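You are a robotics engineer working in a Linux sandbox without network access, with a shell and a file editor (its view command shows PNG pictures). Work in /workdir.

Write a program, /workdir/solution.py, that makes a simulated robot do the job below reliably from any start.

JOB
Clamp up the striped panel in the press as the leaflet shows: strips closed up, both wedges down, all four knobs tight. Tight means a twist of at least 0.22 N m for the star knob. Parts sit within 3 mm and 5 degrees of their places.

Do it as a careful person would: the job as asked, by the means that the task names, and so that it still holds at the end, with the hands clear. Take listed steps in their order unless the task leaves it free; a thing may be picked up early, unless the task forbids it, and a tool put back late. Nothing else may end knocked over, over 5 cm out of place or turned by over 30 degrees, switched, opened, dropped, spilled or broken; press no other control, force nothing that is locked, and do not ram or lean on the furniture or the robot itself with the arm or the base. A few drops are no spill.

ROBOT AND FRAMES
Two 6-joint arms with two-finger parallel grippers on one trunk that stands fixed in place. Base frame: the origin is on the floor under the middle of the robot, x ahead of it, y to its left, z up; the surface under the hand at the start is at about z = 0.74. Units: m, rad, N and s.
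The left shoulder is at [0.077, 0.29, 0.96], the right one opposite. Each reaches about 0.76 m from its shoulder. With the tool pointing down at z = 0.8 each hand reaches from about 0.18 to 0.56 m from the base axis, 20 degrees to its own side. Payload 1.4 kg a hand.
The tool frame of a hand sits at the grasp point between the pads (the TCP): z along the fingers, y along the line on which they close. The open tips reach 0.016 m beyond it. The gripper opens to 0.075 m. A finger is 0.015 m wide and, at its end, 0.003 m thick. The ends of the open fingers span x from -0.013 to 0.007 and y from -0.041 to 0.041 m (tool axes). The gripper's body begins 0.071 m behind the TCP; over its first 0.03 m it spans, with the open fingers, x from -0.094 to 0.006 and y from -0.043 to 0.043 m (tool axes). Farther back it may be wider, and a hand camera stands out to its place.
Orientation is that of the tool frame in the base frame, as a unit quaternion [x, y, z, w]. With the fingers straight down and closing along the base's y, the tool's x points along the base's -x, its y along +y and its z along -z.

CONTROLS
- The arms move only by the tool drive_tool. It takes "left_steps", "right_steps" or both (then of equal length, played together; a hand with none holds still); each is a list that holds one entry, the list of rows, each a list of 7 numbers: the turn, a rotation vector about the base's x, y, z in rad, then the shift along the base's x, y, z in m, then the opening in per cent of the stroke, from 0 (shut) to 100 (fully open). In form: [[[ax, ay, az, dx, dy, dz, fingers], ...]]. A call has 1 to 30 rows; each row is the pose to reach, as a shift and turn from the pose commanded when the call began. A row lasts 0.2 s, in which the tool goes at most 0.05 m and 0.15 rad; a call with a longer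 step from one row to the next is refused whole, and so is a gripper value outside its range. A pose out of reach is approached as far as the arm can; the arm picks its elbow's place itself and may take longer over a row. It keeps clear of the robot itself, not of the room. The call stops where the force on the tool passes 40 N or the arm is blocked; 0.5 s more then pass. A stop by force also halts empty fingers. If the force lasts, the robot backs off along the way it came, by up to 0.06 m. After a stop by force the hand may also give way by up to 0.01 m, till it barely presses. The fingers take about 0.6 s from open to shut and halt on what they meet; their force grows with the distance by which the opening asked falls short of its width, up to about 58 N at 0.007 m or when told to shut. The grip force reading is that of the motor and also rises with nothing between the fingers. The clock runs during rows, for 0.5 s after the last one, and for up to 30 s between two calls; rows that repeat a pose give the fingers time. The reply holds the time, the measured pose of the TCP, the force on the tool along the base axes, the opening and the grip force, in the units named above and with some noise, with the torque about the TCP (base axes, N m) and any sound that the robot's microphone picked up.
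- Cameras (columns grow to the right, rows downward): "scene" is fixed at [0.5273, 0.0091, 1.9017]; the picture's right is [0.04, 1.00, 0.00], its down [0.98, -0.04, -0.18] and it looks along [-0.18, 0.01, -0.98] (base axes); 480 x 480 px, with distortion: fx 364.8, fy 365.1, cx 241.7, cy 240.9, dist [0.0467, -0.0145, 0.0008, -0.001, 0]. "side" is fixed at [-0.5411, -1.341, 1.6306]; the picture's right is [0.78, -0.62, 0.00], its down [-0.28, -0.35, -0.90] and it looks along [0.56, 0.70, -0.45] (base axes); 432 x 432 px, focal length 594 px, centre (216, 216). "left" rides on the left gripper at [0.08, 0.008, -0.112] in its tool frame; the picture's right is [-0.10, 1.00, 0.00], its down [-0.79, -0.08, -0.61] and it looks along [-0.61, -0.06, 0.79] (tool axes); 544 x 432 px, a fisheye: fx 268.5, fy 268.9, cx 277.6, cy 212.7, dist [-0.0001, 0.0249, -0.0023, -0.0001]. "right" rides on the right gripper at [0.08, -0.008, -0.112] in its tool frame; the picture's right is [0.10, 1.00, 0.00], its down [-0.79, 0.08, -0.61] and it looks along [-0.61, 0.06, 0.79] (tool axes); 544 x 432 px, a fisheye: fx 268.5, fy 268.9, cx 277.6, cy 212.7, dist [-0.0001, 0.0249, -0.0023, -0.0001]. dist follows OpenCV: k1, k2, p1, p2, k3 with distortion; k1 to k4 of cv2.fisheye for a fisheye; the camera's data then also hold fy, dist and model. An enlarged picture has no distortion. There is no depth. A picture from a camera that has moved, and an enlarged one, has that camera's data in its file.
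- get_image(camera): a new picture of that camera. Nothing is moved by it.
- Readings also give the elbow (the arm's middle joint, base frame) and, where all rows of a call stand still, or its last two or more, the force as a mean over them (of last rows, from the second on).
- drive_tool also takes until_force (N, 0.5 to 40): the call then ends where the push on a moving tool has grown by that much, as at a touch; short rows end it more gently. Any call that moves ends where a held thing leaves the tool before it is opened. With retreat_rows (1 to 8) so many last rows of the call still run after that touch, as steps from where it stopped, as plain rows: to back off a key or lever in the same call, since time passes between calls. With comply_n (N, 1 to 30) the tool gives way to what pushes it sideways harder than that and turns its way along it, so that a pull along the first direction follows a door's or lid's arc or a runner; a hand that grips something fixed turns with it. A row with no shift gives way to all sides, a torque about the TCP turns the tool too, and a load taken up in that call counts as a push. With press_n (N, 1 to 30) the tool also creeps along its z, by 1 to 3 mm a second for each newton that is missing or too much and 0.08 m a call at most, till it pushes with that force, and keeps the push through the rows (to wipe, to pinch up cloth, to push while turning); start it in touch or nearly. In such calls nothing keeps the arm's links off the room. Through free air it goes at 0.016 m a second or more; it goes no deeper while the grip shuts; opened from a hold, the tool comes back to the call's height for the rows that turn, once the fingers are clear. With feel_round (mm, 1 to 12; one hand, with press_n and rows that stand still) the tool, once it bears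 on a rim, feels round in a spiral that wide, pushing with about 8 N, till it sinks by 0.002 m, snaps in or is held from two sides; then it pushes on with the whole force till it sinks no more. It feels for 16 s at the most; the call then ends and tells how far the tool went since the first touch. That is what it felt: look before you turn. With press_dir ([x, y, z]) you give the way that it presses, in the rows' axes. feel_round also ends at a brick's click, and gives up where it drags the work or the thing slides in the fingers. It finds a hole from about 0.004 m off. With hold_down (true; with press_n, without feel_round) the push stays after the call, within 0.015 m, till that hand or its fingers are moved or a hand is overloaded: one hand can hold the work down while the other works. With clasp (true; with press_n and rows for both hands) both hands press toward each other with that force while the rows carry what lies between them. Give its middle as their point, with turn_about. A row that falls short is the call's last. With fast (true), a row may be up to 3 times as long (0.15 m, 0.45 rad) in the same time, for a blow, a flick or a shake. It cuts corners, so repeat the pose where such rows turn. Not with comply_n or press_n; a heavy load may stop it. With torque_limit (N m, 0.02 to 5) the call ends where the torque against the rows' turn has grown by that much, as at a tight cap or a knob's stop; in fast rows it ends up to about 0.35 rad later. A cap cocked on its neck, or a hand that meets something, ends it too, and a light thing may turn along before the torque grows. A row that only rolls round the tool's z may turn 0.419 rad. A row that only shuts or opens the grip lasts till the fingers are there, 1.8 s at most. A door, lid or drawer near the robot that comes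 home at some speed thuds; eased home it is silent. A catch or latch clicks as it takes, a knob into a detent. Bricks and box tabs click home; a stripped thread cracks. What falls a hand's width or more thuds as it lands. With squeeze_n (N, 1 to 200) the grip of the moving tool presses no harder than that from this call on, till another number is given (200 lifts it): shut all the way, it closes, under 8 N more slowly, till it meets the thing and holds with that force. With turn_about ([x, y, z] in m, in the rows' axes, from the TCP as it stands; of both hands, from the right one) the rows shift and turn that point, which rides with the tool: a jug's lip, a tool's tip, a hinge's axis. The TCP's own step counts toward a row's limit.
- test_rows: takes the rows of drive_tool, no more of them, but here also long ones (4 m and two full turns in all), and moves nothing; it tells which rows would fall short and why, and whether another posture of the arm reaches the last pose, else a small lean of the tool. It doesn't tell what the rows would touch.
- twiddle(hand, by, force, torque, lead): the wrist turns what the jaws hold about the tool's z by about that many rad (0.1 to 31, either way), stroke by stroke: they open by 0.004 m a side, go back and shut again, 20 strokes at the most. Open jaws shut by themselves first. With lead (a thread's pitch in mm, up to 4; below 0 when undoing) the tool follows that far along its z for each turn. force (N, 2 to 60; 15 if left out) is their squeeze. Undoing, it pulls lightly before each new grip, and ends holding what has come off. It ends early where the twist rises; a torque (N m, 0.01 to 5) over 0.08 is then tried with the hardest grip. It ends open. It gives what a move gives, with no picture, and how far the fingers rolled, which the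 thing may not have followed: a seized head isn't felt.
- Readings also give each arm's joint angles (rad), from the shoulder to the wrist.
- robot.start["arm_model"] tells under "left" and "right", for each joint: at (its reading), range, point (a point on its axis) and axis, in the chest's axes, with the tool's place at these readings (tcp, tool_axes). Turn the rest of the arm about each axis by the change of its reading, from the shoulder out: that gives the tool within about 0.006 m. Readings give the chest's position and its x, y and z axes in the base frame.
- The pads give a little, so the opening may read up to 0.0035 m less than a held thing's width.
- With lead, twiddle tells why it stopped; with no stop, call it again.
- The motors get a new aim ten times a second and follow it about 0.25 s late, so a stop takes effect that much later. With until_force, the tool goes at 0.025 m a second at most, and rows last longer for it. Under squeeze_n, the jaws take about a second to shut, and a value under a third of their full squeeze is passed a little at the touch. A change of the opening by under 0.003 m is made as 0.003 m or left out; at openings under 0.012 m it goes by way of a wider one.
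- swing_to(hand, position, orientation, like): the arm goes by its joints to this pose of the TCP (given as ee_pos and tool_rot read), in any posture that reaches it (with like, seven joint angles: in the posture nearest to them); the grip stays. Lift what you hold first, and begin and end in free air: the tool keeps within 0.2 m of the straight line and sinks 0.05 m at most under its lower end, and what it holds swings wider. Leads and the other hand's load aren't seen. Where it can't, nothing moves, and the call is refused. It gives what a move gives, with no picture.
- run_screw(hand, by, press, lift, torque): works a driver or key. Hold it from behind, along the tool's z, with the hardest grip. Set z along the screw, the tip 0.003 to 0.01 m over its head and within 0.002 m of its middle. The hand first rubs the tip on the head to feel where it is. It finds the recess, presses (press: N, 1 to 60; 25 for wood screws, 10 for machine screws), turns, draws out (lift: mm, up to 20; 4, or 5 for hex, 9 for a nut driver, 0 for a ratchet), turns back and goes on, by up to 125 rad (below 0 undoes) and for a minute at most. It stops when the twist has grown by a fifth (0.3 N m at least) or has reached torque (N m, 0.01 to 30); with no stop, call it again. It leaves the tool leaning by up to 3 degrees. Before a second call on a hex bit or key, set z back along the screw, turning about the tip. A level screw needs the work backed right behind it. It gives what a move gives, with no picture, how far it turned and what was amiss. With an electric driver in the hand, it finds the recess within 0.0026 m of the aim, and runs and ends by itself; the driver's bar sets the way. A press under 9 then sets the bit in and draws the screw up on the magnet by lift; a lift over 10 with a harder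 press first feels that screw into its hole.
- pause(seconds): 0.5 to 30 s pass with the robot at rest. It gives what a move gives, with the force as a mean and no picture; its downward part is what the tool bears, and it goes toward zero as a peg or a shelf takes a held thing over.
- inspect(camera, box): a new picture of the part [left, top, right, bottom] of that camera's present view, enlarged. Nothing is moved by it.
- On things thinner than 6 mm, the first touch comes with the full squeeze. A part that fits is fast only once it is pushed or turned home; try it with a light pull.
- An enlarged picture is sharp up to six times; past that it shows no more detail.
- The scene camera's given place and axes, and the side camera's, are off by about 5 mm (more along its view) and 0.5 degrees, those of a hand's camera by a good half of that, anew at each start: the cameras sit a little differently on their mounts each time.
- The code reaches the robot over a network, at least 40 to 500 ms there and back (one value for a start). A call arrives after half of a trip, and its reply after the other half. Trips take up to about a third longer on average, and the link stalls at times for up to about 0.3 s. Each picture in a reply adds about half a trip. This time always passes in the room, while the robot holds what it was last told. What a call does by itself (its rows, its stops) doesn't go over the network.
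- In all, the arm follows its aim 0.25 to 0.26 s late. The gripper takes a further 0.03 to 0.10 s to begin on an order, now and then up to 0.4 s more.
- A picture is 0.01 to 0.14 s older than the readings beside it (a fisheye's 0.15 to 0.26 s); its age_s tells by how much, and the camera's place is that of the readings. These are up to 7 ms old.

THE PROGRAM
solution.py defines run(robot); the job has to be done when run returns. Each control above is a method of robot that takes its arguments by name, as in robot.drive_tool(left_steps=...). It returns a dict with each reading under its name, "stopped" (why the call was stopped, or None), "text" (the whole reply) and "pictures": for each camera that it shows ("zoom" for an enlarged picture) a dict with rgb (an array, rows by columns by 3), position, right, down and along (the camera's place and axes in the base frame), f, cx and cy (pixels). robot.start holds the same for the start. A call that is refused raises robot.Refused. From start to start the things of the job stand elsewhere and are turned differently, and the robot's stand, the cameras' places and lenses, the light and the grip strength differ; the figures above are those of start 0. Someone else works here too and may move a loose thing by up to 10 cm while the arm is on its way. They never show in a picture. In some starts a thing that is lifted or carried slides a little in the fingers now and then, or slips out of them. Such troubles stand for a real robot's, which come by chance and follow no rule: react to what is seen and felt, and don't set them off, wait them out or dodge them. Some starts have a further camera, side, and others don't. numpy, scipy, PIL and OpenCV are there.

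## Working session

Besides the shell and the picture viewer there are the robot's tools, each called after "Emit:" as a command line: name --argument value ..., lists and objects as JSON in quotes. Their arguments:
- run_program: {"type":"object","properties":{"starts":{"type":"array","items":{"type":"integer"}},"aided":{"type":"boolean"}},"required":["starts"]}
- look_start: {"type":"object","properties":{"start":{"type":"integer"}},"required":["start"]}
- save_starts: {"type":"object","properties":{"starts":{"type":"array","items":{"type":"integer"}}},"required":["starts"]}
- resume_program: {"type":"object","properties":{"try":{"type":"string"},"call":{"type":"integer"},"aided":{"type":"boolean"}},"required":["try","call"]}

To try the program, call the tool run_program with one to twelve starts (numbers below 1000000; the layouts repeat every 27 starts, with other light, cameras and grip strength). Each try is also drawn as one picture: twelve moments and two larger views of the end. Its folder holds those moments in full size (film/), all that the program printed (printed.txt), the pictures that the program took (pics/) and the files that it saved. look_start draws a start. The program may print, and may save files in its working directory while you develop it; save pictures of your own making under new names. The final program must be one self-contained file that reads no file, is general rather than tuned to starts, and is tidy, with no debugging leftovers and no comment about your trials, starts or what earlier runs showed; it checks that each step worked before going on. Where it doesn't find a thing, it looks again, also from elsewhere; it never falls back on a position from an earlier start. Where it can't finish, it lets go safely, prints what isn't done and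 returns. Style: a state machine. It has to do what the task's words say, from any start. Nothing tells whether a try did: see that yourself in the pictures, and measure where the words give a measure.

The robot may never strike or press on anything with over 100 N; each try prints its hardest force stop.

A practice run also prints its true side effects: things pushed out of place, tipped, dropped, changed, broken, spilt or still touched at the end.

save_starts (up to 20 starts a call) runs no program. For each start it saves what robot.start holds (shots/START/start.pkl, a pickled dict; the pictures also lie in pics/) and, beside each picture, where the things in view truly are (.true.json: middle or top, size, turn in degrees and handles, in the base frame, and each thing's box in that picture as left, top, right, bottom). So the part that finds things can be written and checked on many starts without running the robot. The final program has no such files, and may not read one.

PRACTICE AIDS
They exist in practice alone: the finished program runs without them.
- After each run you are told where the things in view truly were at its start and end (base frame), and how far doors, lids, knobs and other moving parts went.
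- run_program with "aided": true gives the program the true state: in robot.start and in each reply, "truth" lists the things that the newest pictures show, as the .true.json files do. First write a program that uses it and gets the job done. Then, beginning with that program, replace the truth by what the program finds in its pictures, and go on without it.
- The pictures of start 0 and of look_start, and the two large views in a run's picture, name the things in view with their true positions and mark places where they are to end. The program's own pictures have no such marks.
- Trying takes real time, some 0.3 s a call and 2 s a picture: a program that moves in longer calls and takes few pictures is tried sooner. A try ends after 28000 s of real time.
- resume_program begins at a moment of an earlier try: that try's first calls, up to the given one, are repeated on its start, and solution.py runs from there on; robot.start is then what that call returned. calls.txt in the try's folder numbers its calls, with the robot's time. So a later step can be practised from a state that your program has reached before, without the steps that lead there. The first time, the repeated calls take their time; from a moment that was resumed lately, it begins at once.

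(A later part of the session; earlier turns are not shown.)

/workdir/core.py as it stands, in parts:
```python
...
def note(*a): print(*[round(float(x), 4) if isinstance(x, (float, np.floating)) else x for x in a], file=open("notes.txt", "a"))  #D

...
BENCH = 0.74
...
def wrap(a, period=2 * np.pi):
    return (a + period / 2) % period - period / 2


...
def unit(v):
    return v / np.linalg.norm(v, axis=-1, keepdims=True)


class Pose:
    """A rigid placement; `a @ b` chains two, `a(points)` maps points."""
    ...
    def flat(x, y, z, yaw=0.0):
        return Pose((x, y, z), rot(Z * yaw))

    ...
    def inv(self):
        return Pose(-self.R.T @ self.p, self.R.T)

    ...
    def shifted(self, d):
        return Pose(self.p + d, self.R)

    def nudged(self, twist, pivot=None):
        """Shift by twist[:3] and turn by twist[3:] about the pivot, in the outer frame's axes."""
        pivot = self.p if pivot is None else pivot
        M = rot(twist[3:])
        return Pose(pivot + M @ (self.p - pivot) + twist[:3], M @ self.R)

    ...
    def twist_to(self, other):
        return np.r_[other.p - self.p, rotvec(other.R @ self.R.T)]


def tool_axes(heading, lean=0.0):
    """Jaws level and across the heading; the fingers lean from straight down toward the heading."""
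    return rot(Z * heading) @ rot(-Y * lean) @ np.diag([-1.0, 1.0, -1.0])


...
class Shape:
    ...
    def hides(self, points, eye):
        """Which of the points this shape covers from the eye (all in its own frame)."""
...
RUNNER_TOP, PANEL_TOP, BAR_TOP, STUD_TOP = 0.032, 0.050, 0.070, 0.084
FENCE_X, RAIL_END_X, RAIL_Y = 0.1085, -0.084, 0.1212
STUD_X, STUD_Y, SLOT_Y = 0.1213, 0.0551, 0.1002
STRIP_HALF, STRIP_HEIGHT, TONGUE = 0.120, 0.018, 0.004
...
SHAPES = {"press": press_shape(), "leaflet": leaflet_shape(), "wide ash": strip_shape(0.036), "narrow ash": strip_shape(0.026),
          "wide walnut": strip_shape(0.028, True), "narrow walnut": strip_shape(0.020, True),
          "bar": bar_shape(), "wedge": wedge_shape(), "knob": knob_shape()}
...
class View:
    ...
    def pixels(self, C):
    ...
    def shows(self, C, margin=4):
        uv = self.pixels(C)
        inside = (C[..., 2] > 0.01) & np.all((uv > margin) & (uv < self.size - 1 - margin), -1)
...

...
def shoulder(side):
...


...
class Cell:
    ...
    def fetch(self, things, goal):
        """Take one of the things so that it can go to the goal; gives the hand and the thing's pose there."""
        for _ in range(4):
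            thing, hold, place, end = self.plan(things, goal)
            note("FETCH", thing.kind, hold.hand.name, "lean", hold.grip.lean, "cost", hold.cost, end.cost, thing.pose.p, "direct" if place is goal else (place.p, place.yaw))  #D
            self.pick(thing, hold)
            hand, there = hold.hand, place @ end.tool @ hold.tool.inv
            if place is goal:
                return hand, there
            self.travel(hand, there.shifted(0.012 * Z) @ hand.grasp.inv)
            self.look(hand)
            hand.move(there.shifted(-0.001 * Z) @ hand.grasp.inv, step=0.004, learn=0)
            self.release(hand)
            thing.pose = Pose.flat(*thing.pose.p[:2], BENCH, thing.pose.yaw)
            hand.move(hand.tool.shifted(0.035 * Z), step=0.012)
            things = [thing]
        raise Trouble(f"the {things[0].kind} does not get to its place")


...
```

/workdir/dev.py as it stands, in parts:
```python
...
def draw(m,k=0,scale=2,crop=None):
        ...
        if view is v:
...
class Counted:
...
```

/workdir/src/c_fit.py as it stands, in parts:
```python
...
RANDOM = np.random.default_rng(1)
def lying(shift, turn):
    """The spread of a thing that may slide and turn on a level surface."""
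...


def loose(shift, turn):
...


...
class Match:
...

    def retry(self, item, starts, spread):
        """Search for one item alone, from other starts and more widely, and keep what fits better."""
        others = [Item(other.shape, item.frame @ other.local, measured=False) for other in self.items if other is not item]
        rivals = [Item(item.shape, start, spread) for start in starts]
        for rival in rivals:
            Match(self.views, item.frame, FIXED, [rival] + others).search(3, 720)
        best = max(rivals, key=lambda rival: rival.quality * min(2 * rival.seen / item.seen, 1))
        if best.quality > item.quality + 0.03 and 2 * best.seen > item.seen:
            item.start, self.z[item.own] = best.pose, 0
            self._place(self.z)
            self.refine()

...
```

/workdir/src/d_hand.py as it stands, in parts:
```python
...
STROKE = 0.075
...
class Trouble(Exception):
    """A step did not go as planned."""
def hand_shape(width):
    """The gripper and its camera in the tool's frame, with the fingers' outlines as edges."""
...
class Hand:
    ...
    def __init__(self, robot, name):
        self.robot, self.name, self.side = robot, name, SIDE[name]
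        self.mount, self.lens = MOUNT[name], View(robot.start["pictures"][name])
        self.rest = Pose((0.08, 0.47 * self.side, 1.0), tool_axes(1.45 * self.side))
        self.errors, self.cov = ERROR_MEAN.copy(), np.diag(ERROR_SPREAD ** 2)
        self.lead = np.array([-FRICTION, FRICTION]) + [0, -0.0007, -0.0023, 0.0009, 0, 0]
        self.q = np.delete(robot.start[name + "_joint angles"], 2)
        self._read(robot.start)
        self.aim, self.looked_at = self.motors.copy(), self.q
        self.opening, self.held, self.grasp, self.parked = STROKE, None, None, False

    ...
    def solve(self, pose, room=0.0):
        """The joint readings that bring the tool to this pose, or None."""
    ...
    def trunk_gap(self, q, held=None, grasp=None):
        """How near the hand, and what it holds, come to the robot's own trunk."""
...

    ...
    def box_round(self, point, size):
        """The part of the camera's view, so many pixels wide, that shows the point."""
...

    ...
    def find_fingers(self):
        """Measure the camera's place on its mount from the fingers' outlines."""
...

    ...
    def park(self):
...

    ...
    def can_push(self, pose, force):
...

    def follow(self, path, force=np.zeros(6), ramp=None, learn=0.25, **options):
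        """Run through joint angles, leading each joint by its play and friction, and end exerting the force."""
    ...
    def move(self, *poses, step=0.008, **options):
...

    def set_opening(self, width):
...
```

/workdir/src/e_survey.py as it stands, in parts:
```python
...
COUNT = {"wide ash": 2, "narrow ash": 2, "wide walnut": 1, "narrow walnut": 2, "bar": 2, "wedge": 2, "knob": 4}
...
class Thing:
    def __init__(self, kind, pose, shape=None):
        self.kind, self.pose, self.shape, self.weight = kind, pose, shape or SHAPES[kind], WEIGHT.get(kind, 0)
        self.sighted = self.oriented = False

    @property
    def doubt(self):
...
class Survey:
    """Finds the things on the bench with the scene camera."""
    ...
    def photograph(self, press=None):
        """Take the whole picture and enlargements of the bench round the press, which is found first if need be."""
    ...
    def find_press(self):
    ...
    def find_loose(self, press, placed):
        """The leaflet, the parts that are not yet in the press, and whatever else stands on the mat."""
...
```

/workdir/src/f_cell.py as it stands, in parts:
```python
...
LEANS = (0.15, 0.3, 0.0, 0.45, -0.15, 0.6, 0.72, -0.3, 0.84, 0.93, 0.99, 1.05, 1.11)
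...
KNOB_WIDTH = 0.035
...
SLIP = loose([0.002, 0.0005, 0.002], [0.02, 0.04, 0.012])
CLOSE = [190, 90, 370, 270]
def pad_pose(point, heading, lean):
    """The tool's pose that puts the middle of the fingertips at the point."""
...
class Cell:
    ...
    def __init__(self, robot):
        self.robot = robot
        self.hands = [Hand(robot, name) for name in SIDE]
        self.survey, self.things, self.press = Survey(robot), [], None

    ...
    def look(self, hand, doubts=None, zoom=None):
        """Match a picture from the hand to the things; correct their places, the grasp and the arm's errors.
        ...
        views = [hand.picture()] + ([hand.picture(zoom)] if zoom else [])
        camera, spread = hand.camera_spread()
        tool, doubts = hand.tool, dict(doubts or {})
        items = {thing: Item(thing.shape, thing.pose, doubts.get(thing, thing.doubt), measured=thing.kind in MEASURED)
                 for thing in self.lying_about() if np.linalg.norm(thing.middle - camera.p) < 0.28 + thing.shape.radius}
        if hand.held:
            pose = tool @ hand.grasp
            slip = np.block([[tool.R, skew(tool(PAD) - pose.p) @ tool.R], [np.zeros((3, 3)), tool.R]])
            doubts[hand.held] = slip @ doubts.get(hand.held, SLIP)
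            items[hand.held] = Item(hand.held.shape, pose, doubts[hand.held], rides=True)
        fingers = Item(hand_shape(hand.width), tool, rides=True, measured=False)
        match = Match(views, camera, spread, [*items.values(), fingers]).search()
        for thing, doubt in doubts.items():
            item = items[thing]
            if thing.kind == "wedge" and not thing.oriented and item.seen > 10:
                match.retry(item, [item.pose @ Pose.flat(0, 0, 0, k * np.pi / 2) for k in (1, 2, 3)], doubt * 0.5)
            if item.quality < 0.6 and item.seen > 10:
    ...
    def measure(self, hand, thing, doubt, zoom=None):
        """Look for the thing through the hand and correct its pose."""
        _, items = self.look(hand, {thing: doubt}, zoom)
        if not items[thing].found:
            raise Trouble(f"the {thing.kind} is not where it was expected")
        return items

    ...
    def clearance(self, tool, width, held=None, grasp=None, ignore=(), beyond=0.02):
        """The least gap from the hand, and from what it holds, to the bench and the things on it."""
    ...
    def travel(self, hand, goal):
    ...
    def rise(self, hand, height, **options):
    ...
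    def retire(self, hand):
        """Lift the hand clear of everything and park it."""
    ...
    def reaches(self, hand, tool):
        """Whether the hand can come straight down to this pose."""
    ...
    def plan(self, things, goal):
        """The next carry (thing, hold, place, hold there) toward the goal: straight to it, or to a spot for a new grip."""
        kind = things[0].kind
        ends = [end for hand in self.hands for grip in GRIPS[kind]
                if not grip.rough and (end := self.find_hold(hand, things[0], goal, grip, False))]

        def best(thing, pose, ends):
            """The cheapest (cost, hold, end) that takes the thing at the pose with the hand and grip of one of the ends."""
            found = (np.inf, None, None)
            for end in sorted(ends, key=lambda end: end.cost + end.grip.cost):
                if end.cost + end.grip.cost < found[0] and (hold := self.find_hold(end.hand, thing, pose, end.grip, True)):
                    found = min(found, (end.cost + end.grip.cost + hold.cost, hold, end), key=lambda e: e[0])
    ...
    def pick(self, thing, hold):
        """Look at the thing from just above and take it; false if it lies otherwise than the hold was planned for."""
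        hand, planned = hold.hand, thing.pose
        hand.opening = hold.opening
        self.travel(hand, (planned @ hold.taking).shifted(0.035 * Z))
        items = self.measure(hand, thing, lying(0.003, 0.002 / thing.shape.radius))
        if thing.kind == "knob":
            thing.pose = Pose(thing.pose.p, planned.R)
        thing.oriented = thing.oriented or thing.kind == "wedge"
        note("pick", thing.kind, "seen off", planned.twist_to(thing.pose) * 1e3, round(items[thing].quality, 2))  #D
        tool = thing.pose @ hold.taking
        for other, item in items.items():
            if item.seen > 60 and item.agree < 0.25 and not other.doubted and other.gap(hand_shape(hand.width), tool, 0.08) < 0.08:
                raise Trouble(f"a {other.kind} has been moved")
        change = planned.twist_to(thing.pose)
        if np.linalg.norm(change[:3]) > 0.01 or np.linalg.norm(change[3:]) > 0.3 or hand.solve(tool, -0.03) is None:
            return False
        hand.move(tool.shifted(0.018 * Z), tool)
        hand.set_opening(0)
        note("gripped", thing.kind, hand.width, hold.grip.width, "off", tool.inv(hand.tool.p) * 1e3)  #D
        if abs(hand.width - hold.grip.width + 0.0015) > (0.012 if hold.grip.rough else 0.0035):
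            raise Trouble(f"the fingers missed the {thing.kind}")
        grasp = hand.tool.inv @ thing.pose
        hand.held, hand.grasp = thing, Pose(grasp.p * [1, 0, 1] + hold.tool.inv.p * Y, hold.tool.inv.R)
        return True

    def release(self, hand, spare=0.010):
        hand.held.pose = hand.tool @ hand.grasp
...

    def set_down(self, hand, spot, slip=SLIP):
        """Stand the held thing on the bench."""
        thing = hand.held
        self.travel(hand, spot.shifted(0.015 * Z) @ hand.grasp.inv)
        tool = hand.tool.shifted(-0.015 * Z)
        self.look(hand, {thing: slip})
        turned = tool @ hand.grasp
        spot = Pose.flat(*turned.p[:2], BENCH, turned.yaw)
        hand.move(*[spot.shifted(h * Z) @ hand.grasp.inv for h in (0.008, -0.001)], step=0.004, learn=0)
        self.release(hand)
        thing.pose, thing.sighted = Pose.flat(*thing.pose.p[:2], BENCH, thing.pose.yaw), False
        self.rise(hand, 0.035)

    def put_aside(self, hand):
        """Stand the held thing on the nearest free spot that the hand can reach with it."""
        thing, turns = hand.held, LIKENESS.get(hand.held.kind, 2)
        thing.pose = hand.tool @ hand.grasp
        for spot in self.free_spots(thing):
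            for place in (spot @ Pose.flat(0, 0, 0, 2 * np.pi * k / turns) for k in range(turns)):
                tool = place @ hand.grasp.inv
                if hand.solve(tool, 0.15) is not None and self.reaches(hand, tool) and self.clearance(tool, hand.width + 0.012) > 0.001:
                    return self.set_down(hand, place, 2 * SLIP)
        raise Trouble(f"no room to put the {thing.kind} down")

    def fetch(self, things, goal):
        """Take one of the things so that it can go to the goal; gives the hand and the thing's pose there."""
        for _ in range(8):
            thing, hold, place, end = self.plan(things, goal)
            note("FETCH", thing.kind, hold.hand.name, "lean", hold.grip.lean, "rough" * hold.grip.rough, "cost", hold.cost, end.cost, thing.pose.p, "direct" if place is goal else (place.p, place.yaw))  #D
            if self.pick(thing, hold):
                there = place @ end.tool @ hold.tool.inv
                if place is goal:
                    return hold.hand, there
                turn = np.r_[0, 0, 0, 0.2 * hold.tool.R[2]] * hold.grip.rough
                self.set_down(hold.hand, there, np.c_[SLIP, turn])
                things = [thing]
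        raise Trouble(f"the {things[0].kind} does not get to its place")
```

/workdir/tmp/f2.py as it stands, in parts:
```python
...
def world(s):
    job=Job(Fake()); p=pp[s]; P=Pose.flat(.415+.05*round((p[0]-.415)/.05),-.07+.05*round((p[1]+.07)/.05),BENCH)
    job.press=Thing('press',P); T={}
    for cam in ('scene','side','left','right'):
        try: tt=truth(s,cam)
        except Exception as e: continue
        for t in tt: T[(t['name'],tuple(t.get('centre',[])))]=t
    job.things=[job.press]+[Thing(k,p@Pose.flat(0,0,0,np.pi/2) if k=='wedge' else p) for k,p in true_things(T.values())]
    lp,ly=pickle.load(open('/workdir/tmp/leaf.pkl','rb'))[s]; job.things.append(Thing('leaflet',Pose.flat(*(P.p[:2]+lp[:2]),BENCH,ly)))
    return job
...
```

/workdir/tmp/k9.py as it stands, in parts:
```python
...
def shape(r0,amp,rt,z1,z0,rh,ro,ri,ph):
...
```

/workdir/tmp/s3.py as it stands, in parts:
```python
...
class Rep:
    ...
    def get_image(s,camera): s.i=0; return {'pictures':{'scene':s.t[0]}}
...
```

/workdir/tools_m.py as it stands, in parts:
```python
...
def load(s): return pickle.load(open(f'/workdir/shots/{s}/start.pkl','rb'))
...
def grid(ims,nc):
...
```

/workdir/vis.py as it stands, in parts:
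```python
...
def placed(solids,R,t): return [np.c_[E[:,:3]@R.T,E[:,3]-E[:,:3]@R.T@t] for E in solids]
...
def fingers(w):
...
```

```bash
cd /workdir; python - <<'E'
s=open('src/f_cell.py').read()
s=s.replace('''            thing.pose = Pose(thing.pose.p, planned.R)
''','''            back = Pose(R=thing.pose.R.T @ planned.R)
            hold.tool, hold.taking, planned = back @ hold.tool, back @ hold.taking, planned @ back.inv
''')
s=s.replace('''            if item.seen > 60 and item.agree < 0.25 and not other.doubted and other.gap(hand_shape(hand.width), tool, 0.08) < 0.08:
''','''            if self.wary and item.seen > 60 and item.agree < 0.25 and other.gap(hand_shape(hand.width), tool, 0.08) < 0.08:
                self.wary = False
''')
s=s.replace('''hold.tool.inv.R)
        return True''','''hold.tool.inv.R)
        hand.slip = np.c_[SLIP, np.r_[0, 0, 0, 0.2 * hold.tool.R[2]]] if hold.grip.rough or thing.kind == "knob" else SLIP
        self.wary = True
        return True''')
s=s.replace("self.survey, self.things, self.press = Survey(robot), [], None","self.survey, self.things, self.press, self.wary = Survey(robot), [], None, True")
s=s.replace("slip @ doubts.get(hand.held, SLIP)","slip @ hand.slip")
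s=s.replace("def set_down(self, hand, spot, slip=SLIP):","def set_down(self, hand, spot):").replace("self.look(hand, {thing: slip})","self.look(hand)")
s=s.replace("self.set_down(hand, place, 2 * SLIP)","self.set_down(hand, place)")
s=s.replace('''                turn = np.r_[0, 0, 0, 0.2 * hold.tool.R[2]] * hold.grip.rough
                self.set_down(hold.hand, there, np.c_[SLIP, turn])''','''                self.set_down(hold.hand, there)''')
s=s.replace('''    def fetch(self, things, goal):''','''    def find_groove(self, strip):
        """Look at a long side of a wide ash strip, and turn its frame so that the groove lies at -y."""
        along = np.arange(-0.11, 0.11, 0.002)
        for offset, side in ((0.15, 1), (0.15, -1), (0.09, 1), (0.09, -1), (0.22, 1), (0.22, -1)):
            face = np.array([[(x, side * strip.shape.high[1], z) for x in along] for z in (0.0035, 0.0075, 0.009, 0.0105, 0.0148)])
            point = strip.pose((0, side * offset, 0.075))
            stands = ((hand, pad_pose(point + 0.03 * unit((point - shoulder(hand.side)) * [1, 1, 0]), heading, lean))
                      for lean in (0.15, 0.45, 0.72) for hand in sorted(self.hands, key=lambda hand: -hand.side * point[1])
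                      for heading in wrap(strip.pose.yaw, np.pi) + np.array([0, np.pi]))
            hand, tool = next(((hand, tool) for hand, tool in stands
                               if self.reaches(hand, tool) and self.clearance(tool, STROKE) > 0.015), (None, None))
            if hand is None:
                continue
            hand.opening = STROKE
            self.travel(hand, tool)
            match, items = self.measure(hand, strip, lying(0.003, 0.02), hand.box_round(strip.middle, 200))
            shade = match.brightness(items[strip].local(face))
            shade = shade[:, ~np.isnan(shade).any(0)]
            note("GROOVE", side, offset, shade.shape[1], np.median(shade, 1) if shade.size else None, np.degrees(strip.pose.yaw), strip.pose.p)  #D
            if shade.shape[1] > 30:
                groove = np.median(shade[1:4].min(0) / shade[[0, 4]].mean(0))
                note("  ratio", groove)  #D
                if not 0.85 < groove < 0.9:
                    if (groove < 0.85) == (side > 0):
                        strip.pose = strip.pose @ Pose.flat(0, 0, 0, np.pi)
                    strip.oriented = True
                    return
        raise Trouble("the groove of a wide ash strip cannot be seen")

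    def fetch(self, things, goal):''')
s=s.replace('''        _, items = self.look(hand, {thing: doubt}, zoom)''','''        match, items = self.look(hand, {thing: doubt}, zoom)''').replace('''is not where it was expected")
        return items''','''is not where it was expected")
        return match, items''').replace("        items = self.measure(hand, thing, lying(0.003, 0.002","        _, items = self.measure(hand, thing, lying(0.003, 0.002")
s=s.replace('''            thing, hold, place, end = self.plan(things, goal)
''','''            thing, hold, place, end = self.plan(things, goal)
            if thing.kind == "wide ash" and not thing.oriented:
                self.find_groove(thing)
                continue
''')
open('src/f_cell.py','w').write(s)

s=open('src/c_fit.py').read()
s=s.replace('''    def retry(self''','''    def brightness(self, C):
        """The pictures' brightness at points in the camera's frame, or NaN where they are hidden."""
        points, shade = C.reshape(-1, 3), np.full(C.shape[:-1], np.nan).ravel()
        hidden = np.any([item.shape.hides(item.local.inv(points), item.local.inv.p) for item in self.items], 0)
        for view in self.views:
            uv, shown = np.float32(view.pixels(points)), view.shows(points) & ~hidden
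            shade[shown] = cv2.remap(np.float32(view.rgb).mean(2), uv[:, :1], uv[:, 1:], cv2.INTER_LINEAR)[shown, 0]
        return shade.reshape(C.shape[:-1])

    def retry(self''')
open('src/c_fit.py','w').write(s)
s=open('src/d_hand.py').read()
s=s.replace("self.opening, self.held, self.grasp, self.parked = STROKE, None, None, False","self.opening, self.parked = STROKE, False\n        self.held = self.grasp = self.slip = None")
open('src/d_hand.py','w').write(s)
E
cat > src/h_job.py <<'E'


# ---------------------------------------------------------------- the steps of the job

# From the fence toward the robot: each strip's kind, the width of its top and its turn (a wide ash has its groove at -y).
PANEL = [("wide ash", 0.036, -1), ("narrow walnut", 0.020, -1), ("narrow ash", 0.026, -1), ("wide walnut", 0.028, -1),
         ("narrow ash", 0.026, -1), ("narrow walnut", 0.020, -1), ("wide ash", 0.036, 1)]
STRIP_X = FENCE_X - np.cumsum([width for _, width, _ in PANEL]) + [width / 2 for _, width, _ in PANEL]
PANEL_END_X = FENCE_X - sum(width for _, width, _ in PANEL)
WEDGE_DOWN, WEDGE_TAPER = 0.016, 0.156
THREAD_START, LEAD = 0.0772, 0.00125 / (2 * np.pi)
KNOB_GRIP, KNOB_OPEN, TURN_STEP = np.array([0, 0, 0.0155]), 0.052, 0.125
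FREE_RUN, TIGHT = 30.0, 0.37


class Press(Cell):
    """The things that can be done at the press, each checked through a hand's camera."""

    def __init__(self, robot):
        super().__init__(robot)
        self.placed = []

    def spare(self, kind):
        return [thing for thing in self.things if thing.kind == kind and thing not in self.placed]

    def in_press(self, kind):
        return [thing for thing in self.placed if thing.kind.endswith(kind)]

    def handiest(self):
        return sorted(self.hands, key=lambda hand: hand.parked)

    def accept(self, thing, goal, shift, turn):
        """Count the thing as placed if it lies that near the goal, along and about the goal's axes."""
        off = Pose().twist_to(goal.inv @ thing.pose)
        note("ACCEPT", thing.kind, off * 1e3)  #D
        if np.any(np.abs(off) > np.r_[shift, turn]):
            raise Trouble(f"the {thing.kind} does not sit right")
        self.placed.append(thing)

    def calibrate(self, hand):
        """Find the fingers in the camera's picture, then look at the press from three sides."""
        if not hand.find_fingers():
            note("fingers not found")  #D
        for heading, lean, x, y in ((-0.5, 0.3, -0.03, 0.06), (0.3, 0.6, 0.0, 0.0), (-1.4, 0.45, -0.07, 0.05)):
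            pose = pad_pose(self.press.pose((x, y * hand.side, 0.16)), heading * hand.side, lean)
            if hand.solve(pose) is not None:
                self.travel(hand, pose)
                self.look(hand)

    # ---- strips

    def lay_strip(self, k):
        """Lay the strip on the runners, short of its place: its near end goes in first, against the side rail."""
        kind, width, way = PANEL[k]
        x = min(STRIP_X[k] - (0.014 if k == len(PANEL) - 1 else 0.022), -0.04)
        hand, goal = self.fetch(self.spare(kind), self.press.pose @ Pose.flat(x, 0, RUNNER_TOP, way * np.pi / 2))
        strip = hand.held
        near = unit(((goal @ hand.grasp.inv).R[:, 0]) * [1, 1, 0])
        dipped = goal.nudged(np.r_[0.002 * Z, 0.07 * np.cross(Z, near)], goal.p + 0.068 * near)
        self.hover(hand, dipped.shifted(0.022 * Z - 0.004 * near))
        poses = [dipped.shifted(-0.004 * near), dipped.shifted(0.0025 * near), goal.shifted(0.0025 * near)]
        hand.move(*[pose @ hand.grasp.inv for pose in poses], step=0.004, learn=0)
        self.release(hand, 0.006)
        strip.pose = goal
        self.rise(hand, 0.04)
        self.measure(hand, strip, loose(0.002, [0.02, 0.02, 0.01]))
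        self.accept(strip, goal, [0.003, 0.008, 0.003], [0.12, 0.022, 0.06])

    def push_strip(self, k, newtons):
        """Slide the strip toward the fence with both fingertips; gives the gap that is left."""
        strip, width, press = self.placed[k], PANEL[k][1], self.press.pose
        x = min(press.inv(strip.pose(strip.shape.corners))[:, 0].min() + strip.shape.high[1], STRIP_X[k]) - 0.008

        def behind(x, lean):
            return press @ pad_pose(np.array([x - width / 2 - 0.012, 0, RUNNER_TOP + 0.0135]), 0, lean)

        hand, lean = next(((hand, lean) for lean in (0.35, 0.5, 0.62) for hand in self.handiest()
                           if self.reaches(hand, behind(STRIP_X[k] + 0.01, lean))), (None, None))
        if hand is None:
            raise Trouble("no hand reaches the fence")
        hand.opening = 0.05
        self.travel(hand, behind(x, lean).shifted(0.03 * Z))
        hand.move(behind(x, lean))
        hand.move(behind(STRIP_X[k], lean), step=0.012, learn=0)
        strip.pose = press @ Pose.flat(STRIP_X[k], 0, RUNNER_TOP, np.sign(wrap(strip.pose.yaw - press.yaw)) * np.pi / 2)
        hand.follow([hand.solve(behind(STRIP_X[k], lean))] * 4, force=np.r_[newtons * press.R[:, 0], 0, 0, 0], learn=0)
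        hand.move(behind(STRIP_X[k] - 0.006, lean), learn=0)
        self.rise(hand, 0.04)
        self.measure(hand, strip, lying(0.003, 0.01))
        gap = STRIP_X[k] - press.inv(strip.pose(np.outer([-1, 1], STRIP_HALF * X)))[:, 0].min()
        note("pushed, gap", k, gap * 1e3)  #D
        return gap

    # ---- wedges

    def set_wedge(self, side):
        hand, goal = self.fetch(self.spare("wedge"), self.press.pose @ Pose.flat(PANEL_END_X - 0.0135, side * SLOT_Y, WEDGE_DOWN))
        wedge = hand.held
        self.hover(hand, goal @ Pose((-0.0025, 0, 0.046)), CLOSE)
        hand.move(*[goal @ Pose(p) @ hand.grasp.inv for p in ((-0.0025, 0, 0.028), (-0.0005, 0, 0.008), (0, 0, 0))], step=0.004, learn=0)
        self.release(hand, 0.008)
        self.rise(hand, 0.03)
        self.measure(hand, wedge, loose([0.002, 0.002, 0.003], 0.02), CLOSE)
        self.accept(wedge, goal, [0.004, 0.004, 0.014], [0.1, 0.1, 0.1])

    def wedge_height(self, wedge):
        return wedge.pose.p[2] - BENCH - WEDGE_DOWN

    def drive_wedge(self, wedge, newtons):
        """Press the wedge down with the shut fingertips."""
        force = np.r_[-newtons * Z, 0, 0, 0]
        top = wedge.pose((0.001, 0, 0.045))
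        poses = [Pose(top, tool_axes(heading, lean)) @ Pose((0, 0, -0.0155)) for lean in (0.05, 0.2, -0.1, 0.35) for heading in (0, -0.4, 0.4)]
        hand, tool = next(((hand, tool) for tool in poses for hand in self.handiest()
                           if self.reaches(hand, tool) and hand.can_push(tool, force)), (None, None))
        if hand is None:
            raise Trouble("no hand can press on a wedge")
        hand.opening = 0.013
        self.travel(hand, tool.shifted(0.015 * Z))
        hand.move(tool, step=0.004, learn=0)
        hand.follow([hand.solve(tool)] * 10, force=force, learn=0)
        hand.follow([hand.q] * 3, learn=0)
        sunk = np.clip(tool.p[2] - hand.tool.p[2], 0, self.wedge_height(wedge) + 0.002)
        hand.opening = 0.05
        hand.move(tool.shifted(0.03 * Z), step=0.012)
        wedge.pose = wedge.pose.shifted(sunk * (WEDGE_TAPER * X - Z))
        self.measure(hand, wedge, loose([0.001, 0.001, 0.002], 0.02), CLOSE)
        note("wedge driven", newtons, sunk, self.press.pose.inv(wedge.pose.p) * 1e3)  #D

    # ---- bars and knobs

    def slip_over_studs(self, hand, on_top, holes):
        """Lower the held thing's holes over the studs; if it stays on top, lift it and try a little to one side."""
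        def sunk():
            return (on_top(holes) - (hand.tool @ hand.grasp)(holes))[:, 2].min()

        self.hover(hand, on_top.shifted(0.012 * Z), CLOSE)
        drift = np.zeros(3)
        for attempt in range(16):
            wanted = on_top.shifted(min(attempt // 2, 5) * 0.0002 * RANDOM.normal(size=3) * [1, 1, 0])
            aim = wanted.shifted(-drift)
            hand.move(*[aim.shifted(h * Z) @ hand.grasp.inv for h in (0.004, -0.009)], step=0.003, learn=0)
            drift += 0.35 * ((hand.tool @ hand.grasp).p - wanted.p) * [1, 1, 0]
            note("  sunk", sunk() * 1e3, hand.force)  #D
            if sunk() > 0.0035:
                self.look(hand, zoom=CLOSE)
                note("  seen", sunk() * 1e3)  #D
                if sunk() > 0.004:
                    return
            hand.move(aim.shifted(0.012 * Z) @ hand.grasp.inv, step=0.004, learn=0)
            self.look(hand, zoom=CLOSE)
        raise Trouble(f"the {hand.held.kind} does not go over the stud")

    def set_bar(self, side):
        hand, goal = self.fetch(self.spare("bar"), self.press.pose @ Pose.flat(0, side * STUD_Y, PANEL_TOP))
        bar = hand.held
        self.slip_over_studs(hand, goal.shifted((STUD_TOP - PANEL_TOP) * Z), np.outer([-1, 1], STUD_X * X))
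        hand.move(goal.shifted(-0.001 * Z) @ hand.grasp.inv, step=0.004, learn=0)
        self.release(hand, 0.008)
        bar.pose = goal
        self.rise(hand, 0.04)
        self.measure(hand, bar, loose([0.001, 0.001, 0.003], [0.02, 0.02, 0.005]))
        self.accept(bar, goal, [0.003, 0.003, 0.004], [0.1, 0.03, 0.03])

    def start_knob(self, stud):
        hand, goal = self.fetch(self.spare("knob"), self.press.pose @ Pose(stud + THREAD_START * Z))
        knob = hand.held
        self.slip_over_studs(hand, goal.shifted((STUD_TOP - THREAD_START) * Z), np.zeros((1, 3)))
        hand.follow([hand.q], learn=0)
        self.release(hand, 0.012)
        knob.pose = Pose.flat(*goal.p, knob.pose.yaw)
        self.rise(hand, 0.03)
        self.measure(hand, knob, loose([0.0007, 0.0007, 0.002], [0.02, 0.02, 0.3]), CLOSE)
        self.accept(knob, Pose.flat(*goal.p, knob.pose.yaw), [0.003, 0.003, 0.0035], [0.12, 0.12, 1])
        knob.pose, knob.stud, knob.turned, knob.drag = Pose.flat(*goal.p, knob.pose.yaw), goal.p, 0.0, []

    def widest_stroke(self, knob):
        """The hand, its lean and its longest clockwise run of headings round the knob."""
        point = np.r_[knob.stud[:2], BENCH + BAR_TOP] + KNOB_GRIP

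        def fits(hand, tool):
            q = hand.solve(tool, 0.03)
            return (q is not None and hand.solve(tool.shifted(0.02 * Z), 0.02) is not None and hand.trunk_gap(q) > 0.008
                    and self.clearance(tool, KNOB_OPEN, ignore=[knob], beyond=0.006) > 0.004)

        options = []
        for hand in self.hands:
            headings = np.arctan2(*(point - shoulder(hand.side))[1::-1]) + np.arange(15, -16, -1) * TURN_STEP
            for lean in LEANS:
                ends = np.flatnonzero(np.diff(np.r_[0, [fits(hand, pad_pose(point, h, lean)) for h in headings], 0])).reshape(-1, 2)
                options += [((b - a) * (1 - 0.4 * abs(lean)) * (1 - 0.1 * hand.parked), hand, lean, headings[a:b]) for a, b in ends if b - a > 2]
        if not options:
            raise Trouble("no hand can turn a knob")
        note("STROKES", [(round(o[0], 1), o[1].name, o[2], len(o[3])) for o in sorted(options, key=lambda o: -o[0])[:2]])  #D
        return max(options, key=lambda option: option[0])[1:]

    def sight_knob(self, hand, knob):
        """Aim the hand at the knob anew, and see that it has come down as far as it was turned."""
        counted = knob.pose = Pose.flat(*knob.stud[:2], max(knob.stud[2] - knob.turned * LEAD, BENCH + BAR_TOP), knob.pose.yaw)
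        self.measure(hand, knob, np.diag([0, 0, 0.0015, 0, 0, 0.3])[:, [2, 5]], CLOSE)
        behind = knob.pose.p[2] - counted.p[2]
        note("knob turned", knob.turned, "seen higher by", behind * 1e3)  #D
        knob.pose = Pose.flat(*counted.p, knob.pose.yaw)
        return behind

    def twist_knob(self, hand, knob, tools):
        """Turn the gripped knob through the tool's poses and give the twist, in N m, that is felt at the end."""
        path, before = [hand.solve(tool, -0.04) for tool in tools], hand.tool
        try:
            hand.follow(path + path[-1:] * 3, force=np.r_[-2 * Z, 0, 0, 0], ramp=min(len(path), 2), learn=0)
        finally:
            turned = -np.unwrap([0] + [before.twist_to(tool)[5] for tool in tools[:-1] + [hand.tool]])[-1]
            knob.turned, knob.pose = knob.turned + turned, knob.pose.nudged(np.r_[0, 0, 0, 0, 0, -turned])
            knob.pose.p[2] = max(knob.stud[2] - knob.turned * LEAD, BENCH + BAR_TOP)
        return (hand.moment + np.cross(hand.tool.p - knob.pose.p, hand.force))[2]

    def screw(self, knob, until=np.inf):
        """Turn the knob in strokes until it has made that many rad or is tight; small steps near its seat."""
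        hand, lean, headings = self.widest_stroke(knob)

        def tools(headings):
            return [pad_pose(knob.pose(KNOB_GRIP), heading, lean) for heading in headings]

        hand.opening = KNOB_OPEN
        self.travel(hand, tools(headings[:1])[0].shifted(0.02 * Z))
        self.sight_knob(hand, knob)
        hand.move(*tools(headings[:1]), step=0.005)
        sighted_at, twist, tight = knob.turned, knob.twist, 0
        while knob.turned < min(until, 2 * FREE_RUN) and tight < 2:
            hand.set_opening(0)
            if abs(hand.width - KNOB_WIDTH + 0.0015) > 0.005:
                raise Trouble("the fingers missed a knob")
            at = 1
            while at < len(headings) and knob.turned < until and tight < 2:
                free = (FREE_RUN - knob.turned) / TURN_STEP if twist < 0.15 else 0
                steps = int(max(free + 1, 3 if twist < 0.15 else 2 if twist < TIGHT else 1))
                felt = self.twist_knob(hand, knob, tools(headings[at:at + steps]))
                if free > 0:
                    knob.drag.append(felt)
                at, twist = at + steps, felt - np.clip(np.median(knob.drag), 0, 0.15)
                tight = tight + 1 if twist >= TIGHT else 0
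                knob.twist = twist
                note("  twist", round(knob.turned, 2), round(felt, 2), round(twist, 2), hand.force)  #D
            hand.set_opening(KNOB_OPEN)
            if knob.turned < until and tight < 2:
                hand.follow([hand.solve(tool, -0.04) for tool in tools(headings[:at][::-1])])
                if knob.turned > sighted_at + 12:
                    sighted_at = knob.turned
                    self.sight_knob(hand, knob)
        self.rise(hand, 0.03)
        behind = self.sight_knob(hand, knob)
        if behind > 0.003:
            knob.turned = max(knob.turned - behind / LEAD, 0)
            raise Trouble("a knob does not come down")
        return tight >= 2
E
cat > src/k_run.py <<'E'


# ---------------------------------------------------------------- the state machine

class State(Enum):
    SURVEY = auto()
    CALIBRATE = auto()
    LAY_STRIP = auto()
    CLOSE_STRIP = auto()
    SET_WEDGE = auto()
    DRIVE_WEDGES = auto()
    SET_BAR = auto()
    START_KNOB = auto()
    RUN_DOWN = auto()
    TIGHTEN = auto()
    CHECK = auto()
    RECOVER = auto()
    GIVE_UP = auto()
    END = auto()


STUDS = [np.array([e * STUD_X, s * STUD_Y, 0]) for e in (1, -1) for s in (-1, 1)]
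PATIENCE = 6


class Job(Press):
    def __init__(self, robot):
        super().__init__(robot)
        self.uncalibrated, self.closed, self.driven, self.tight = list(self.hands), 0, False, []
        self.troubles = []

    def next_state(self):
        """The first step that is not yet done."""
        strips, knobs = len(self.in_press("ash") + self.in_press("walnut")), self.in_press("knob")
        steps = [(self.uncalibrated, State.CALIBRATE),
                 (self.closed < strips, State.CLOSE_STRIP),
                 (strips < len(PANEL), State.LAY_STRIP),
                 (len(self.in_press("wedge")) < 2, State.SET_WEDGE),
                 (not self.driven, State.DRIVE_WEDGES),
                 (len(self.in_press("bar")) < 2, State.SET_BAR),
                 (len(knobs) < 4, State.START_KNOB),
                 (any(knob.turned < FREE_RUN and knob.twist < TIGHT for knob in knobs), State.RUN_DOWN),
                 (len(self.tight) < 8, State.TIGHTEN)]
        return next((state for due, state in steps if due), State.CHECK)

    def on_survey(self):
        for hand in self.hands:
            if self.press is None:
                hand.park()
            self.retire(hand)
        if self.press is None:
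            self.press = self.survey.find_press()
        else:
            self.survey.photograph(self.press)
        kept = [thing for thing in self.things if thing in self.placed or thing.weight and thing.pose.p[2] > BENCH + 0.006 and thing.sighted]
        self.things = [self.press] + kept + self.survey.find_loose(self.press, kept)
        note("SURVEY", [(t.kind, round(getattr(t, "quality", 0), 1)) for t in self.things if t not in kept])  #D
        missing = [kind for kind in COUNT if sum(thing.kind == kind for thing in self.things) < COUNT[kind]]
        if missing:
            note("MISSING", missing)  #D

    def on_calibrate(self):
        self.calibrate(self.uncalibrated[0])
        self.uncalibrated.pop(0)

    def on_lay_strip(self):
        self.lay_strip(self.closed)

    def on_close_strip(self):
        if not any(self.push_strip(self.closed, newtons) < 0.002 for newtons in (8, 14, 20)):
            self.placed.pop().oriented = False
            raise Trouble("a strip does not close up")
        self.closed += 1

    def on_set_wedge(self):
        self.set_wedge((-1, 1)[len(self.in_press("wedge"))])

    def on_drive_wedges(self):
        for newtons in (14, 20, 27):
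            for wedge in self.in_press("wedge"):
                if newtons == 14 or self.wedge_height(wedge) > 0.001:
                    self.drive_wedge(wedge, newtons)
        if max(map(self.wedge_height, self.in_press("wedge"))) > 0.003:
            raise Trouble("a wedge does not go down")
        self.driven = True

    def on_set_bar(self):
        self.set_bar((-1, 1)[len(self.in_press("bar"))])

    def on_start_knob(self):
        self.start_knob(STUDS[len(self.in_press("knob"))])

    def on_run_down(self):
        self.screw(next(knob for knob in self.in_press("knob")[::-1] if knob.turned < FREE_RUN and knob.twist < TIGHT), FREE_RUN)

    def on_tighten(self):
        """Go round the knobs twice, since each one shifts the load on its partner."""
        knob = self.in_press("knob")[len(self.tight) % 4]
        if not self.screw(knob):
            raise Trouble("a knob does not get tight")
        self.tight.append(knob)

    def on_check(self):
        for hand in self.hands:
            self.retire(hand)
        print("done: strips closed up, both wedges down, all four knobs tight")
        return State.END

    def let_go(self):
        """Put down what is still held, and free the fingers."""
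        for hand in self.hands:
            if hand.held and hand.width > 0.012:
                self.rise(hand, BENCH + 0.12 - hand.tool.p[2])
                self.put_aside(hand)
            hand.held = None
            if hand.opening < hand.width:
                hand.set_opening(hand.width + 0.012)

    def on_recover(self):
        self.let_go()
        return State.SURVEY

    def on_give_up(self):
        self.let_go()
        for hand in self.hands:
            self.retire(hand)
        print("not done:", self.troubles[-1])
        return State.END

    def run(self, state=State.SURVEY):
        while state is not State.END:
            note("STATE", state.name, getattr(self.robot, "n", 0), getattr(self.robot, "last", {}).get("clock"))  #D
            DEV.hook(self, state)  #D
            try:
                before, after = state, getattr(self, "on_" + state.name.lower())()
                state = after or self.next_state()
                if before not in (State.SURVEY, State.RECOVER):
                    self.troubles = []
            except Trouble as trouble:
                note("TROUBLE", trouble)  #D
                self.troubles.append(trouble)
                if state is State.GIVE_UP:
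                    return
                state = State.RECOVER if len(self.troubles) < PATIENCE else State.GIVE_UP


def run(robot):
    Job(robot).run()
E
python - <<'E'
s=open('/workdir/src/e_survey.py').read()
s=s.replace("        self.sighted = self.oriented = False\n","        self.sighted = self.oriented = False\n        self.twist = 0.0\n")
open('/workdir/src/e_survey.py','w').write(s)
s=open('/workdir/src/f_cell.py').read()
s=s.replace('''    def set_down(self''','''    def hover(self, hand, pose, zoom=None):
        """Bring the held thing to the pose and see how it lies in the fingers; go on until the two agree."""
        for _ in range(3):
            self.travel(hand, pose @ hand.grasp.inv)
            self.look(hand, zoom=zoom)
            if np.linalg.norm((hand.tool @ hand.grasp)(hand.held.shape.corners) - pose(hand.held.shape.corners), axis=1).max() < 0.008:
                return

    def set_down(self''')
s=s.replace('''        kind = things[0].kind
        ends''','''        if not things:
            raise Trouble("a part is not to be found")
        kind = things[0].kind
        ends''')
open('/workdir/src/f_cell.py','w').write(s)
E
cat > src/e_dev.py <<'E'
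class DEV:  #D
    n = 0  #D
    hook = staticmethod(lambda job, state: None)  #D
    @staticmethod  #D
    def show(m):  #D
        import dev  #D
        DEV.n += 1; note("  pic", DEV.n)  #D
        cv2.imwrite(f"m{DEV.n:03d}.jpg", dev.grid([dev.draw(m, k, 1.5) for k in range(len(m.views))], len(m.views))[..., ::-1], [1, 85])  #D
E
cat >> dev.py <<'E'
def attach(job,r):
    job.robot=job.survey.robot=r
    for h in job.hands: h.robot=r
def checkpoint(job,name):
    r=job.robot; attach(job,None); v,job.survey.views=job.survey.views,[]; p,job.survey.plan=getattr(job.survey,'plan',None),None
    pickle.dump((job,r.n,DEV.n),open(f'ck_{name}.pkl','wb')); attach(job,r); job.survey.views,job.survey.plan=v,p
def restore(robot,path):
    job,n,DEV.n=pickle.load(open(glob.glob('/workdir/runs/'+path)[0],'rb')); attach(job,Counted(robot,n))
    for t in job.things: t.shape=SHAPES.get(t.kind,t.shape)
    return job
import glob
def hook(job,state):
    checkpoint(job,job.robot.n)
    if state is State.RECOVER:
        for h in job.hands:
            if not h.parked: job.robot.get_image(camera=h.name)
        job.robot.get_image(camera='scene')
DEV.hook=staticmethod(hook)
E
cat > solution.py <<'E'
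import sys; sys.path.insert(0,'/workdir')
from dev import *
def run(robot):
    Job(Counted(robot)).run()
E
./build.sh; python -c "import dev"; sed -i 's/job=Job(Fake());/job=Job(Fake()); job.survey.mat=faces(box(-.22,.44,-.58,.49,-1,1)+[pp[s][0],pp[s][1],0]);/' tmp/f2.py; sed -i 's/(0,RUNNER_TOP,ways\[0\]/(0,RUNNER_TOP,ways/; s/ways\[0\]/ways/g' tmp/f2.py; python tmp/f2.py "(2,)"
```

```text
2 l2 l2 r2 r2 l2 l2(15,0) l2 | r2 r4 | r2 r2 | r3 r4 r2 r4 3s
```

Emit:
run_program --starts '[3]' --aided true

```text
start 3: the program ran to its end; ended at 605 s after 309 calls; force stops 0; side effects: press knob is still touched; picture: runs/031_start3/film.png
truly, at the start (base frame, m): wide ash strip middle [0.475, 0.296, 0.749], turned 0.0 degrees; narrow walnut strip middle [0.465, 0.482, 0.749], turned 175.0 degrees; narrow ash strip middle [0.489, -0.21, 0.749], turned 0.0 degrees; wide walnut strip middle [0.475, -0.271, 0.749], turned -1.0 degrees; narrow ash strip middle [0.482, 0.235, 0.749], turned 0.0 degrees; narrow walnut strip middle [0.45, 0.16, 0.749], turned -1.0 degrees; wide ash strip middle [0.475, 0.419, 0.749], turned -180.0 degrees; press wedge middle [0.706, -0.332, 0.763], turned 164.0 degrees; oak clamping bar middle [0.485, -0.336, 0.75], turned -90.0 degrees; press wedge middle [0.635, -0.465, 0.763], turned -31.0 degrees; oak clamping bar middle [0.485, -0.394, 0.75], turned -90.0 degrees; star knob middle [0.314, -0.353, 0.751], turned 82.0 degrees; star knob middle [0.422, -0.491, 0.751], turned -149.0 degrees; star knob middle [0.334, -0.455, 0.751], turned -92.0 degrees; star knob middle [0.692, -0.403, 0.751], turned -127.0 degrees; model divider middle [0.395, -0.623, 0.8], turned -90.0 degrees
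truly, at the end (base frame, m): wide ash strip middle [0.605, -0.02, 0.781], turned -90.0 degrees; narrow walnut strip middle [0.478, -0.02, 0.781], turned 90.0 degrees; narrow ash strip middle [0.554, -0.02, 0.781], turned 90.0 degrees; wide walnut strip middle [0.527, -0.021, 0.781], turned 90.0 degrees; narrow ash strip middle [0.5, -0.019, 0.781], turned -90.0 degrees; narrow walnut strip middle [0.577, -0.021, 0.781], turned -90.0 degrees; wide ash strip middle [0.45, -0.02, 0.781], turned 90.0 degrees; press wedge middle [0.418, 0.079, 0.776], turned -90.0 degrees; oak clamping bar middle [0.515, 0.035, 0.8], turned -90.0 degrees; press wedge middle [0.418, -0.121, 0.777], turned -90.0 degrees; oak clamping bar middle [0.516, -0.075, 0.8], turned -90.0 degrees; star knob middle [0.314, -0.353, 0.751], turned 82.0 degrees; star knob middle [0.422, -0.491, 0.751], turned -149.0 degrees; star knob middle [0.334, -0.455, 0.751], turned -92.0 degrees; star knob middle [0.636, -0.073, 0.855], turned -104.0 degrees; leaflet middle [0.829, -0.02, 0.873], turned -90.0 degrees
```

```bash
cd /workdir; cat > nt.sh <<'E'
#!/bin/bash
# nt.sh RUN [width] [extra exclude]
grep -v "^  pic \|^move\|^look\|grasp change\|  guess\|^gripped${3:+\|$3}" /workdir/runs/$1*/notes.txt | cut -c1-${2:-150}
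E
./nt.sh 031 130; cat runs/031*/printed.txt | tail -5
```

```text
STATE SURVEY 0 0.0
SURVEY [('press', 0), ('leaflet', 0), ('bar', 2.0), ('bar', 1.9), ('wide walnut', 1.9), ('wide ash', 1.9), ('narrow walnut', 1.9),
STATE CALIBRATE 11 2.9
STATE CALIBRATE 18 30.3
STATE LAY_STRIP 28 58.6
GROOVE 1 0.15 101 [ 72.5   74.78  68.67  62.52 107.99] -0.2731 [0.48 0.42 0.74]
  ratio 0.6934
GROOVE 1 0.15 110 [111.83 123.76 128.53 130.86 135.99] -0.194 [0.48 0.3  0.74]
  ratio 0.9991
FETCH wide ash left lean 0.15  cost 0.0 0.0 [0.48 0.3  0.74] direct
pick wide ash seen off [-0.22 -0.29  0.    0.    0.    4.91] 0.77
  retry wide ash 0.876 0.0222
ACCEPT wide ash [ -0.73   1.07   1.77  -2.63  -1.5  -13.69]
STATE CLOSE_STRIP 47 97.8
pushed, gap 0 1.0832
STATE LAY_STRIP 54 112.3
FETCH narrow walnut left lean 0.15  cost 0.0 0.0 [0.45 0.17 0.74] direct
pick narrow walnut seen off [-1.33 -0.77  0.    0.    0.   -5.39] 0.79
  retry narrow walnut 0.6652 0.4138
  retry narrow walnut 0.3775 0.1771
ACCEPT narrow walnut [  1.44   1.72   0.08   3.76  12.39 -42.25]
STATE CLOSE_STRIP 64 132.9
  retry narrow walnut 0.6476 0.5009
pushed, gap 1 0.3993
STATE LAY_STRIP 74 160.3
FETCH narrow ash right lean 0.15  cost 0.0 0.0 [ 0.5  -0.2   0.74] direct
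pick narrow ash seen off [-1.01 -0.49  0.    0.    0.   -3.3 ] 0.76
ACCEPT narrow ash [-1.01 -0.78  1.25  2.95  3.39 -3.57]
STATE CLOSE_STRIP 85 182.3
pushed, gap 2 0.4408
STATE LAY_STRIP 92 195.9
FETCH wide walnut right lean 0.15  cost 0.0 0.0 [ 0.48 -0.27  0.74] direct
pick wide walnut seen off [ 0.39  0.02  0.    0.    0.   -2.61] 0.77
  retry wide walnut 0.7412 0.3863
  retry wide walnut 0.7338 0.4066
ACCEPT wide walnut [-0.76 -2.01 -0.47 -8.65  5.    8.91]
STATE CLOSE_STRIP 102 216.8
pushed, gap 3 1.0282
STATE LAY_STRIP 109 229.6
FETCH narrow ash left lean 0.15  cost 0.0 0.0 [0.49 0.24 0.74] direct
pick narrow ash seen off [-0.57  0.43  0.    0.    0.    0.16] 0.78
ACCEPT narrow ash [-0.36  1.21  1.59 -2.53 11.04  8.01]
STATE CLOSE_STRIP 122 260.7
pushed, gap 4 0.8349
STATE LAY_STRIP 129 273.0
FETCH narrow walnut left lean 0.15  cost 0.0 0.0 [0.47 0.49 0.74] direct
pick narrow walnut seen off [-0.31  0.59  0.    0.    0.   -0.3 ] 0.75
  retry narrow walnut 0.7125 0.4853
ACCEPT narrow walnut [ 1.95 -2.71  0.19 -2.72 -3.13  2.58]
STATE CLOSE_STRIP 139 295.9
pushed, gap 5 1.3848
STATE LAY_STRIP 146 308.3
FETCH wide ash left lean 0.15  cost 0.0 0.0 [0.48 0.42 0.74] direct
pick wide ash seen off [ 0.12 -0.01  0.    0.    0.    0.15] 0.9
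ACCEPT wide ash [ 1.16 -2.59  1.73  5.03 -8.18  6.15]
STATE CLOSE_STRIP 156 330.3
pushed, gap 6 0.8871
STATE SET_WEDGE 163 343.1
FETCH wedge right lean 0.6  cost 0.0 0.0 [ 0.64 -0.46  0.74] (array([ 0.57, -0.45,  0.74]), 0.0)
pick wedge seen off [ -0.73  -0.19   0.     0.     0.   -11.89] 0.78
  retry wedge 0.785 0.1901
FETCH wedge right lean 0.3  cost 0.0 0.0 [ 0.57 -0.45  0.74] direct
pick wedge seen off [0.43 0.15 0.   0.   0.   6.02] 0.74
  retry wedge 0.6196 0.0595
ACCEPT wedge [-2.   -0.68  4.86  5.52  1.65  3.54]
STATE SET_WEDGE 187 392.6
FETCH wedge right lean 0.84  cost 0.0 0.0 [ 0.71 -0.33  0.74] (array([ 0.57, -0.25,  0.74]), -0.7853981633974485)
  retry wedge 0.7271 0.4064
pick wedge seen off [ 1.1   1.54  0.    0.    0.   -9.33] 0.57
FETCH wedge right lean 0.3  cost 0.0 0.0 [ 0.57 -0.25  0.74] direct
pick wedge seen off [-0.49 -0.36  0.    0.    0.    6.15] 0.8
  retry wedge 0.7113 0.1946
  retry wedge 0.5455 0.0067
ACCEPT wedge [-4.   -0.81  4.85  5.15 68.22  7.12]
STATE DRIVE_WEDGES 208 432.9
  retry wedge 0.5217 0.0043
wedge driven 14 0.0039 [ -97.99 -100.86   17.97]
  retry wedge 0.7808 0.2071
wedge driven 14 0.0048 [-101.44   99.42   17.49]
  retry wedge 0.5692 0.0051
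wedge driven 20 0.004 [ -97.69 -100.89   15.78]
wedge driven 20 0.0033 [-101.4    98.97   15.3 ]
STATE SET_BAR 242 507.5
FETCH bar right lean 0.15  cost 0.0 0.0 [ 0.49 -0.39  0.74] direct
pick bar seen off [ 2.26 -0.38  0.    0.    0.   -0.44] 0.64
  retry bar 0.8055 0.3541
  sunk 1.5417 [3.4 1.2 5.9]
  sunk 8.5598 [0.6 0.9 0.1]
  seen 8.3883
ACCEPT bar [ 0.38 -0.13  0.7   4.47 11.18 -3.71]
STATE SET_BAR 262 543.0
FETCH bar right lean 0.3  cost 2.5 0.0 [ 0.49 -0.33  0.74] direct
pick bar seen off [ 0.04 -1.41  0.    0.    0.   -0.05] 0.77
  sunk -1.3218 [8.2 7.  2.8]
  sunk 10.2826 [-1.5 -1.3 -0.2]
  seen 9.3138
ACCEPT bar [-0.32  0.03  0.9  -0.72  4.72 -2.86]
STATE START_KNOB 286 577.6
FETCH knob right lean 0.72  cost 0.0 0.0 [ 0.7  -0.4   0.74] direct
  retry knob 0.592 0.4139
pick knob seen off [ 1.37  1.28  0.    0.    0.   -0.  ] 0.5
  retry knob 0.5893 0.0
TROUBLE the knob is not seen in the fingers
STATE RECOVER 293 592.7
TROUBLE no room to put the knob down
STATE RECOVER 296 595.5
TROUBLE no room to put the knob down
STATE RECOVER 299 597.6
TROUBLE no room to put the knob down
STATE RECOVER 302 599.6
TROUBLE no room to put the knob down
STATE RECOVER 305 601.8
TROUBLE no room to put the knob down
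STATE GIVE_UP 308 603.9
TROUBLE no room to put the knob down
```

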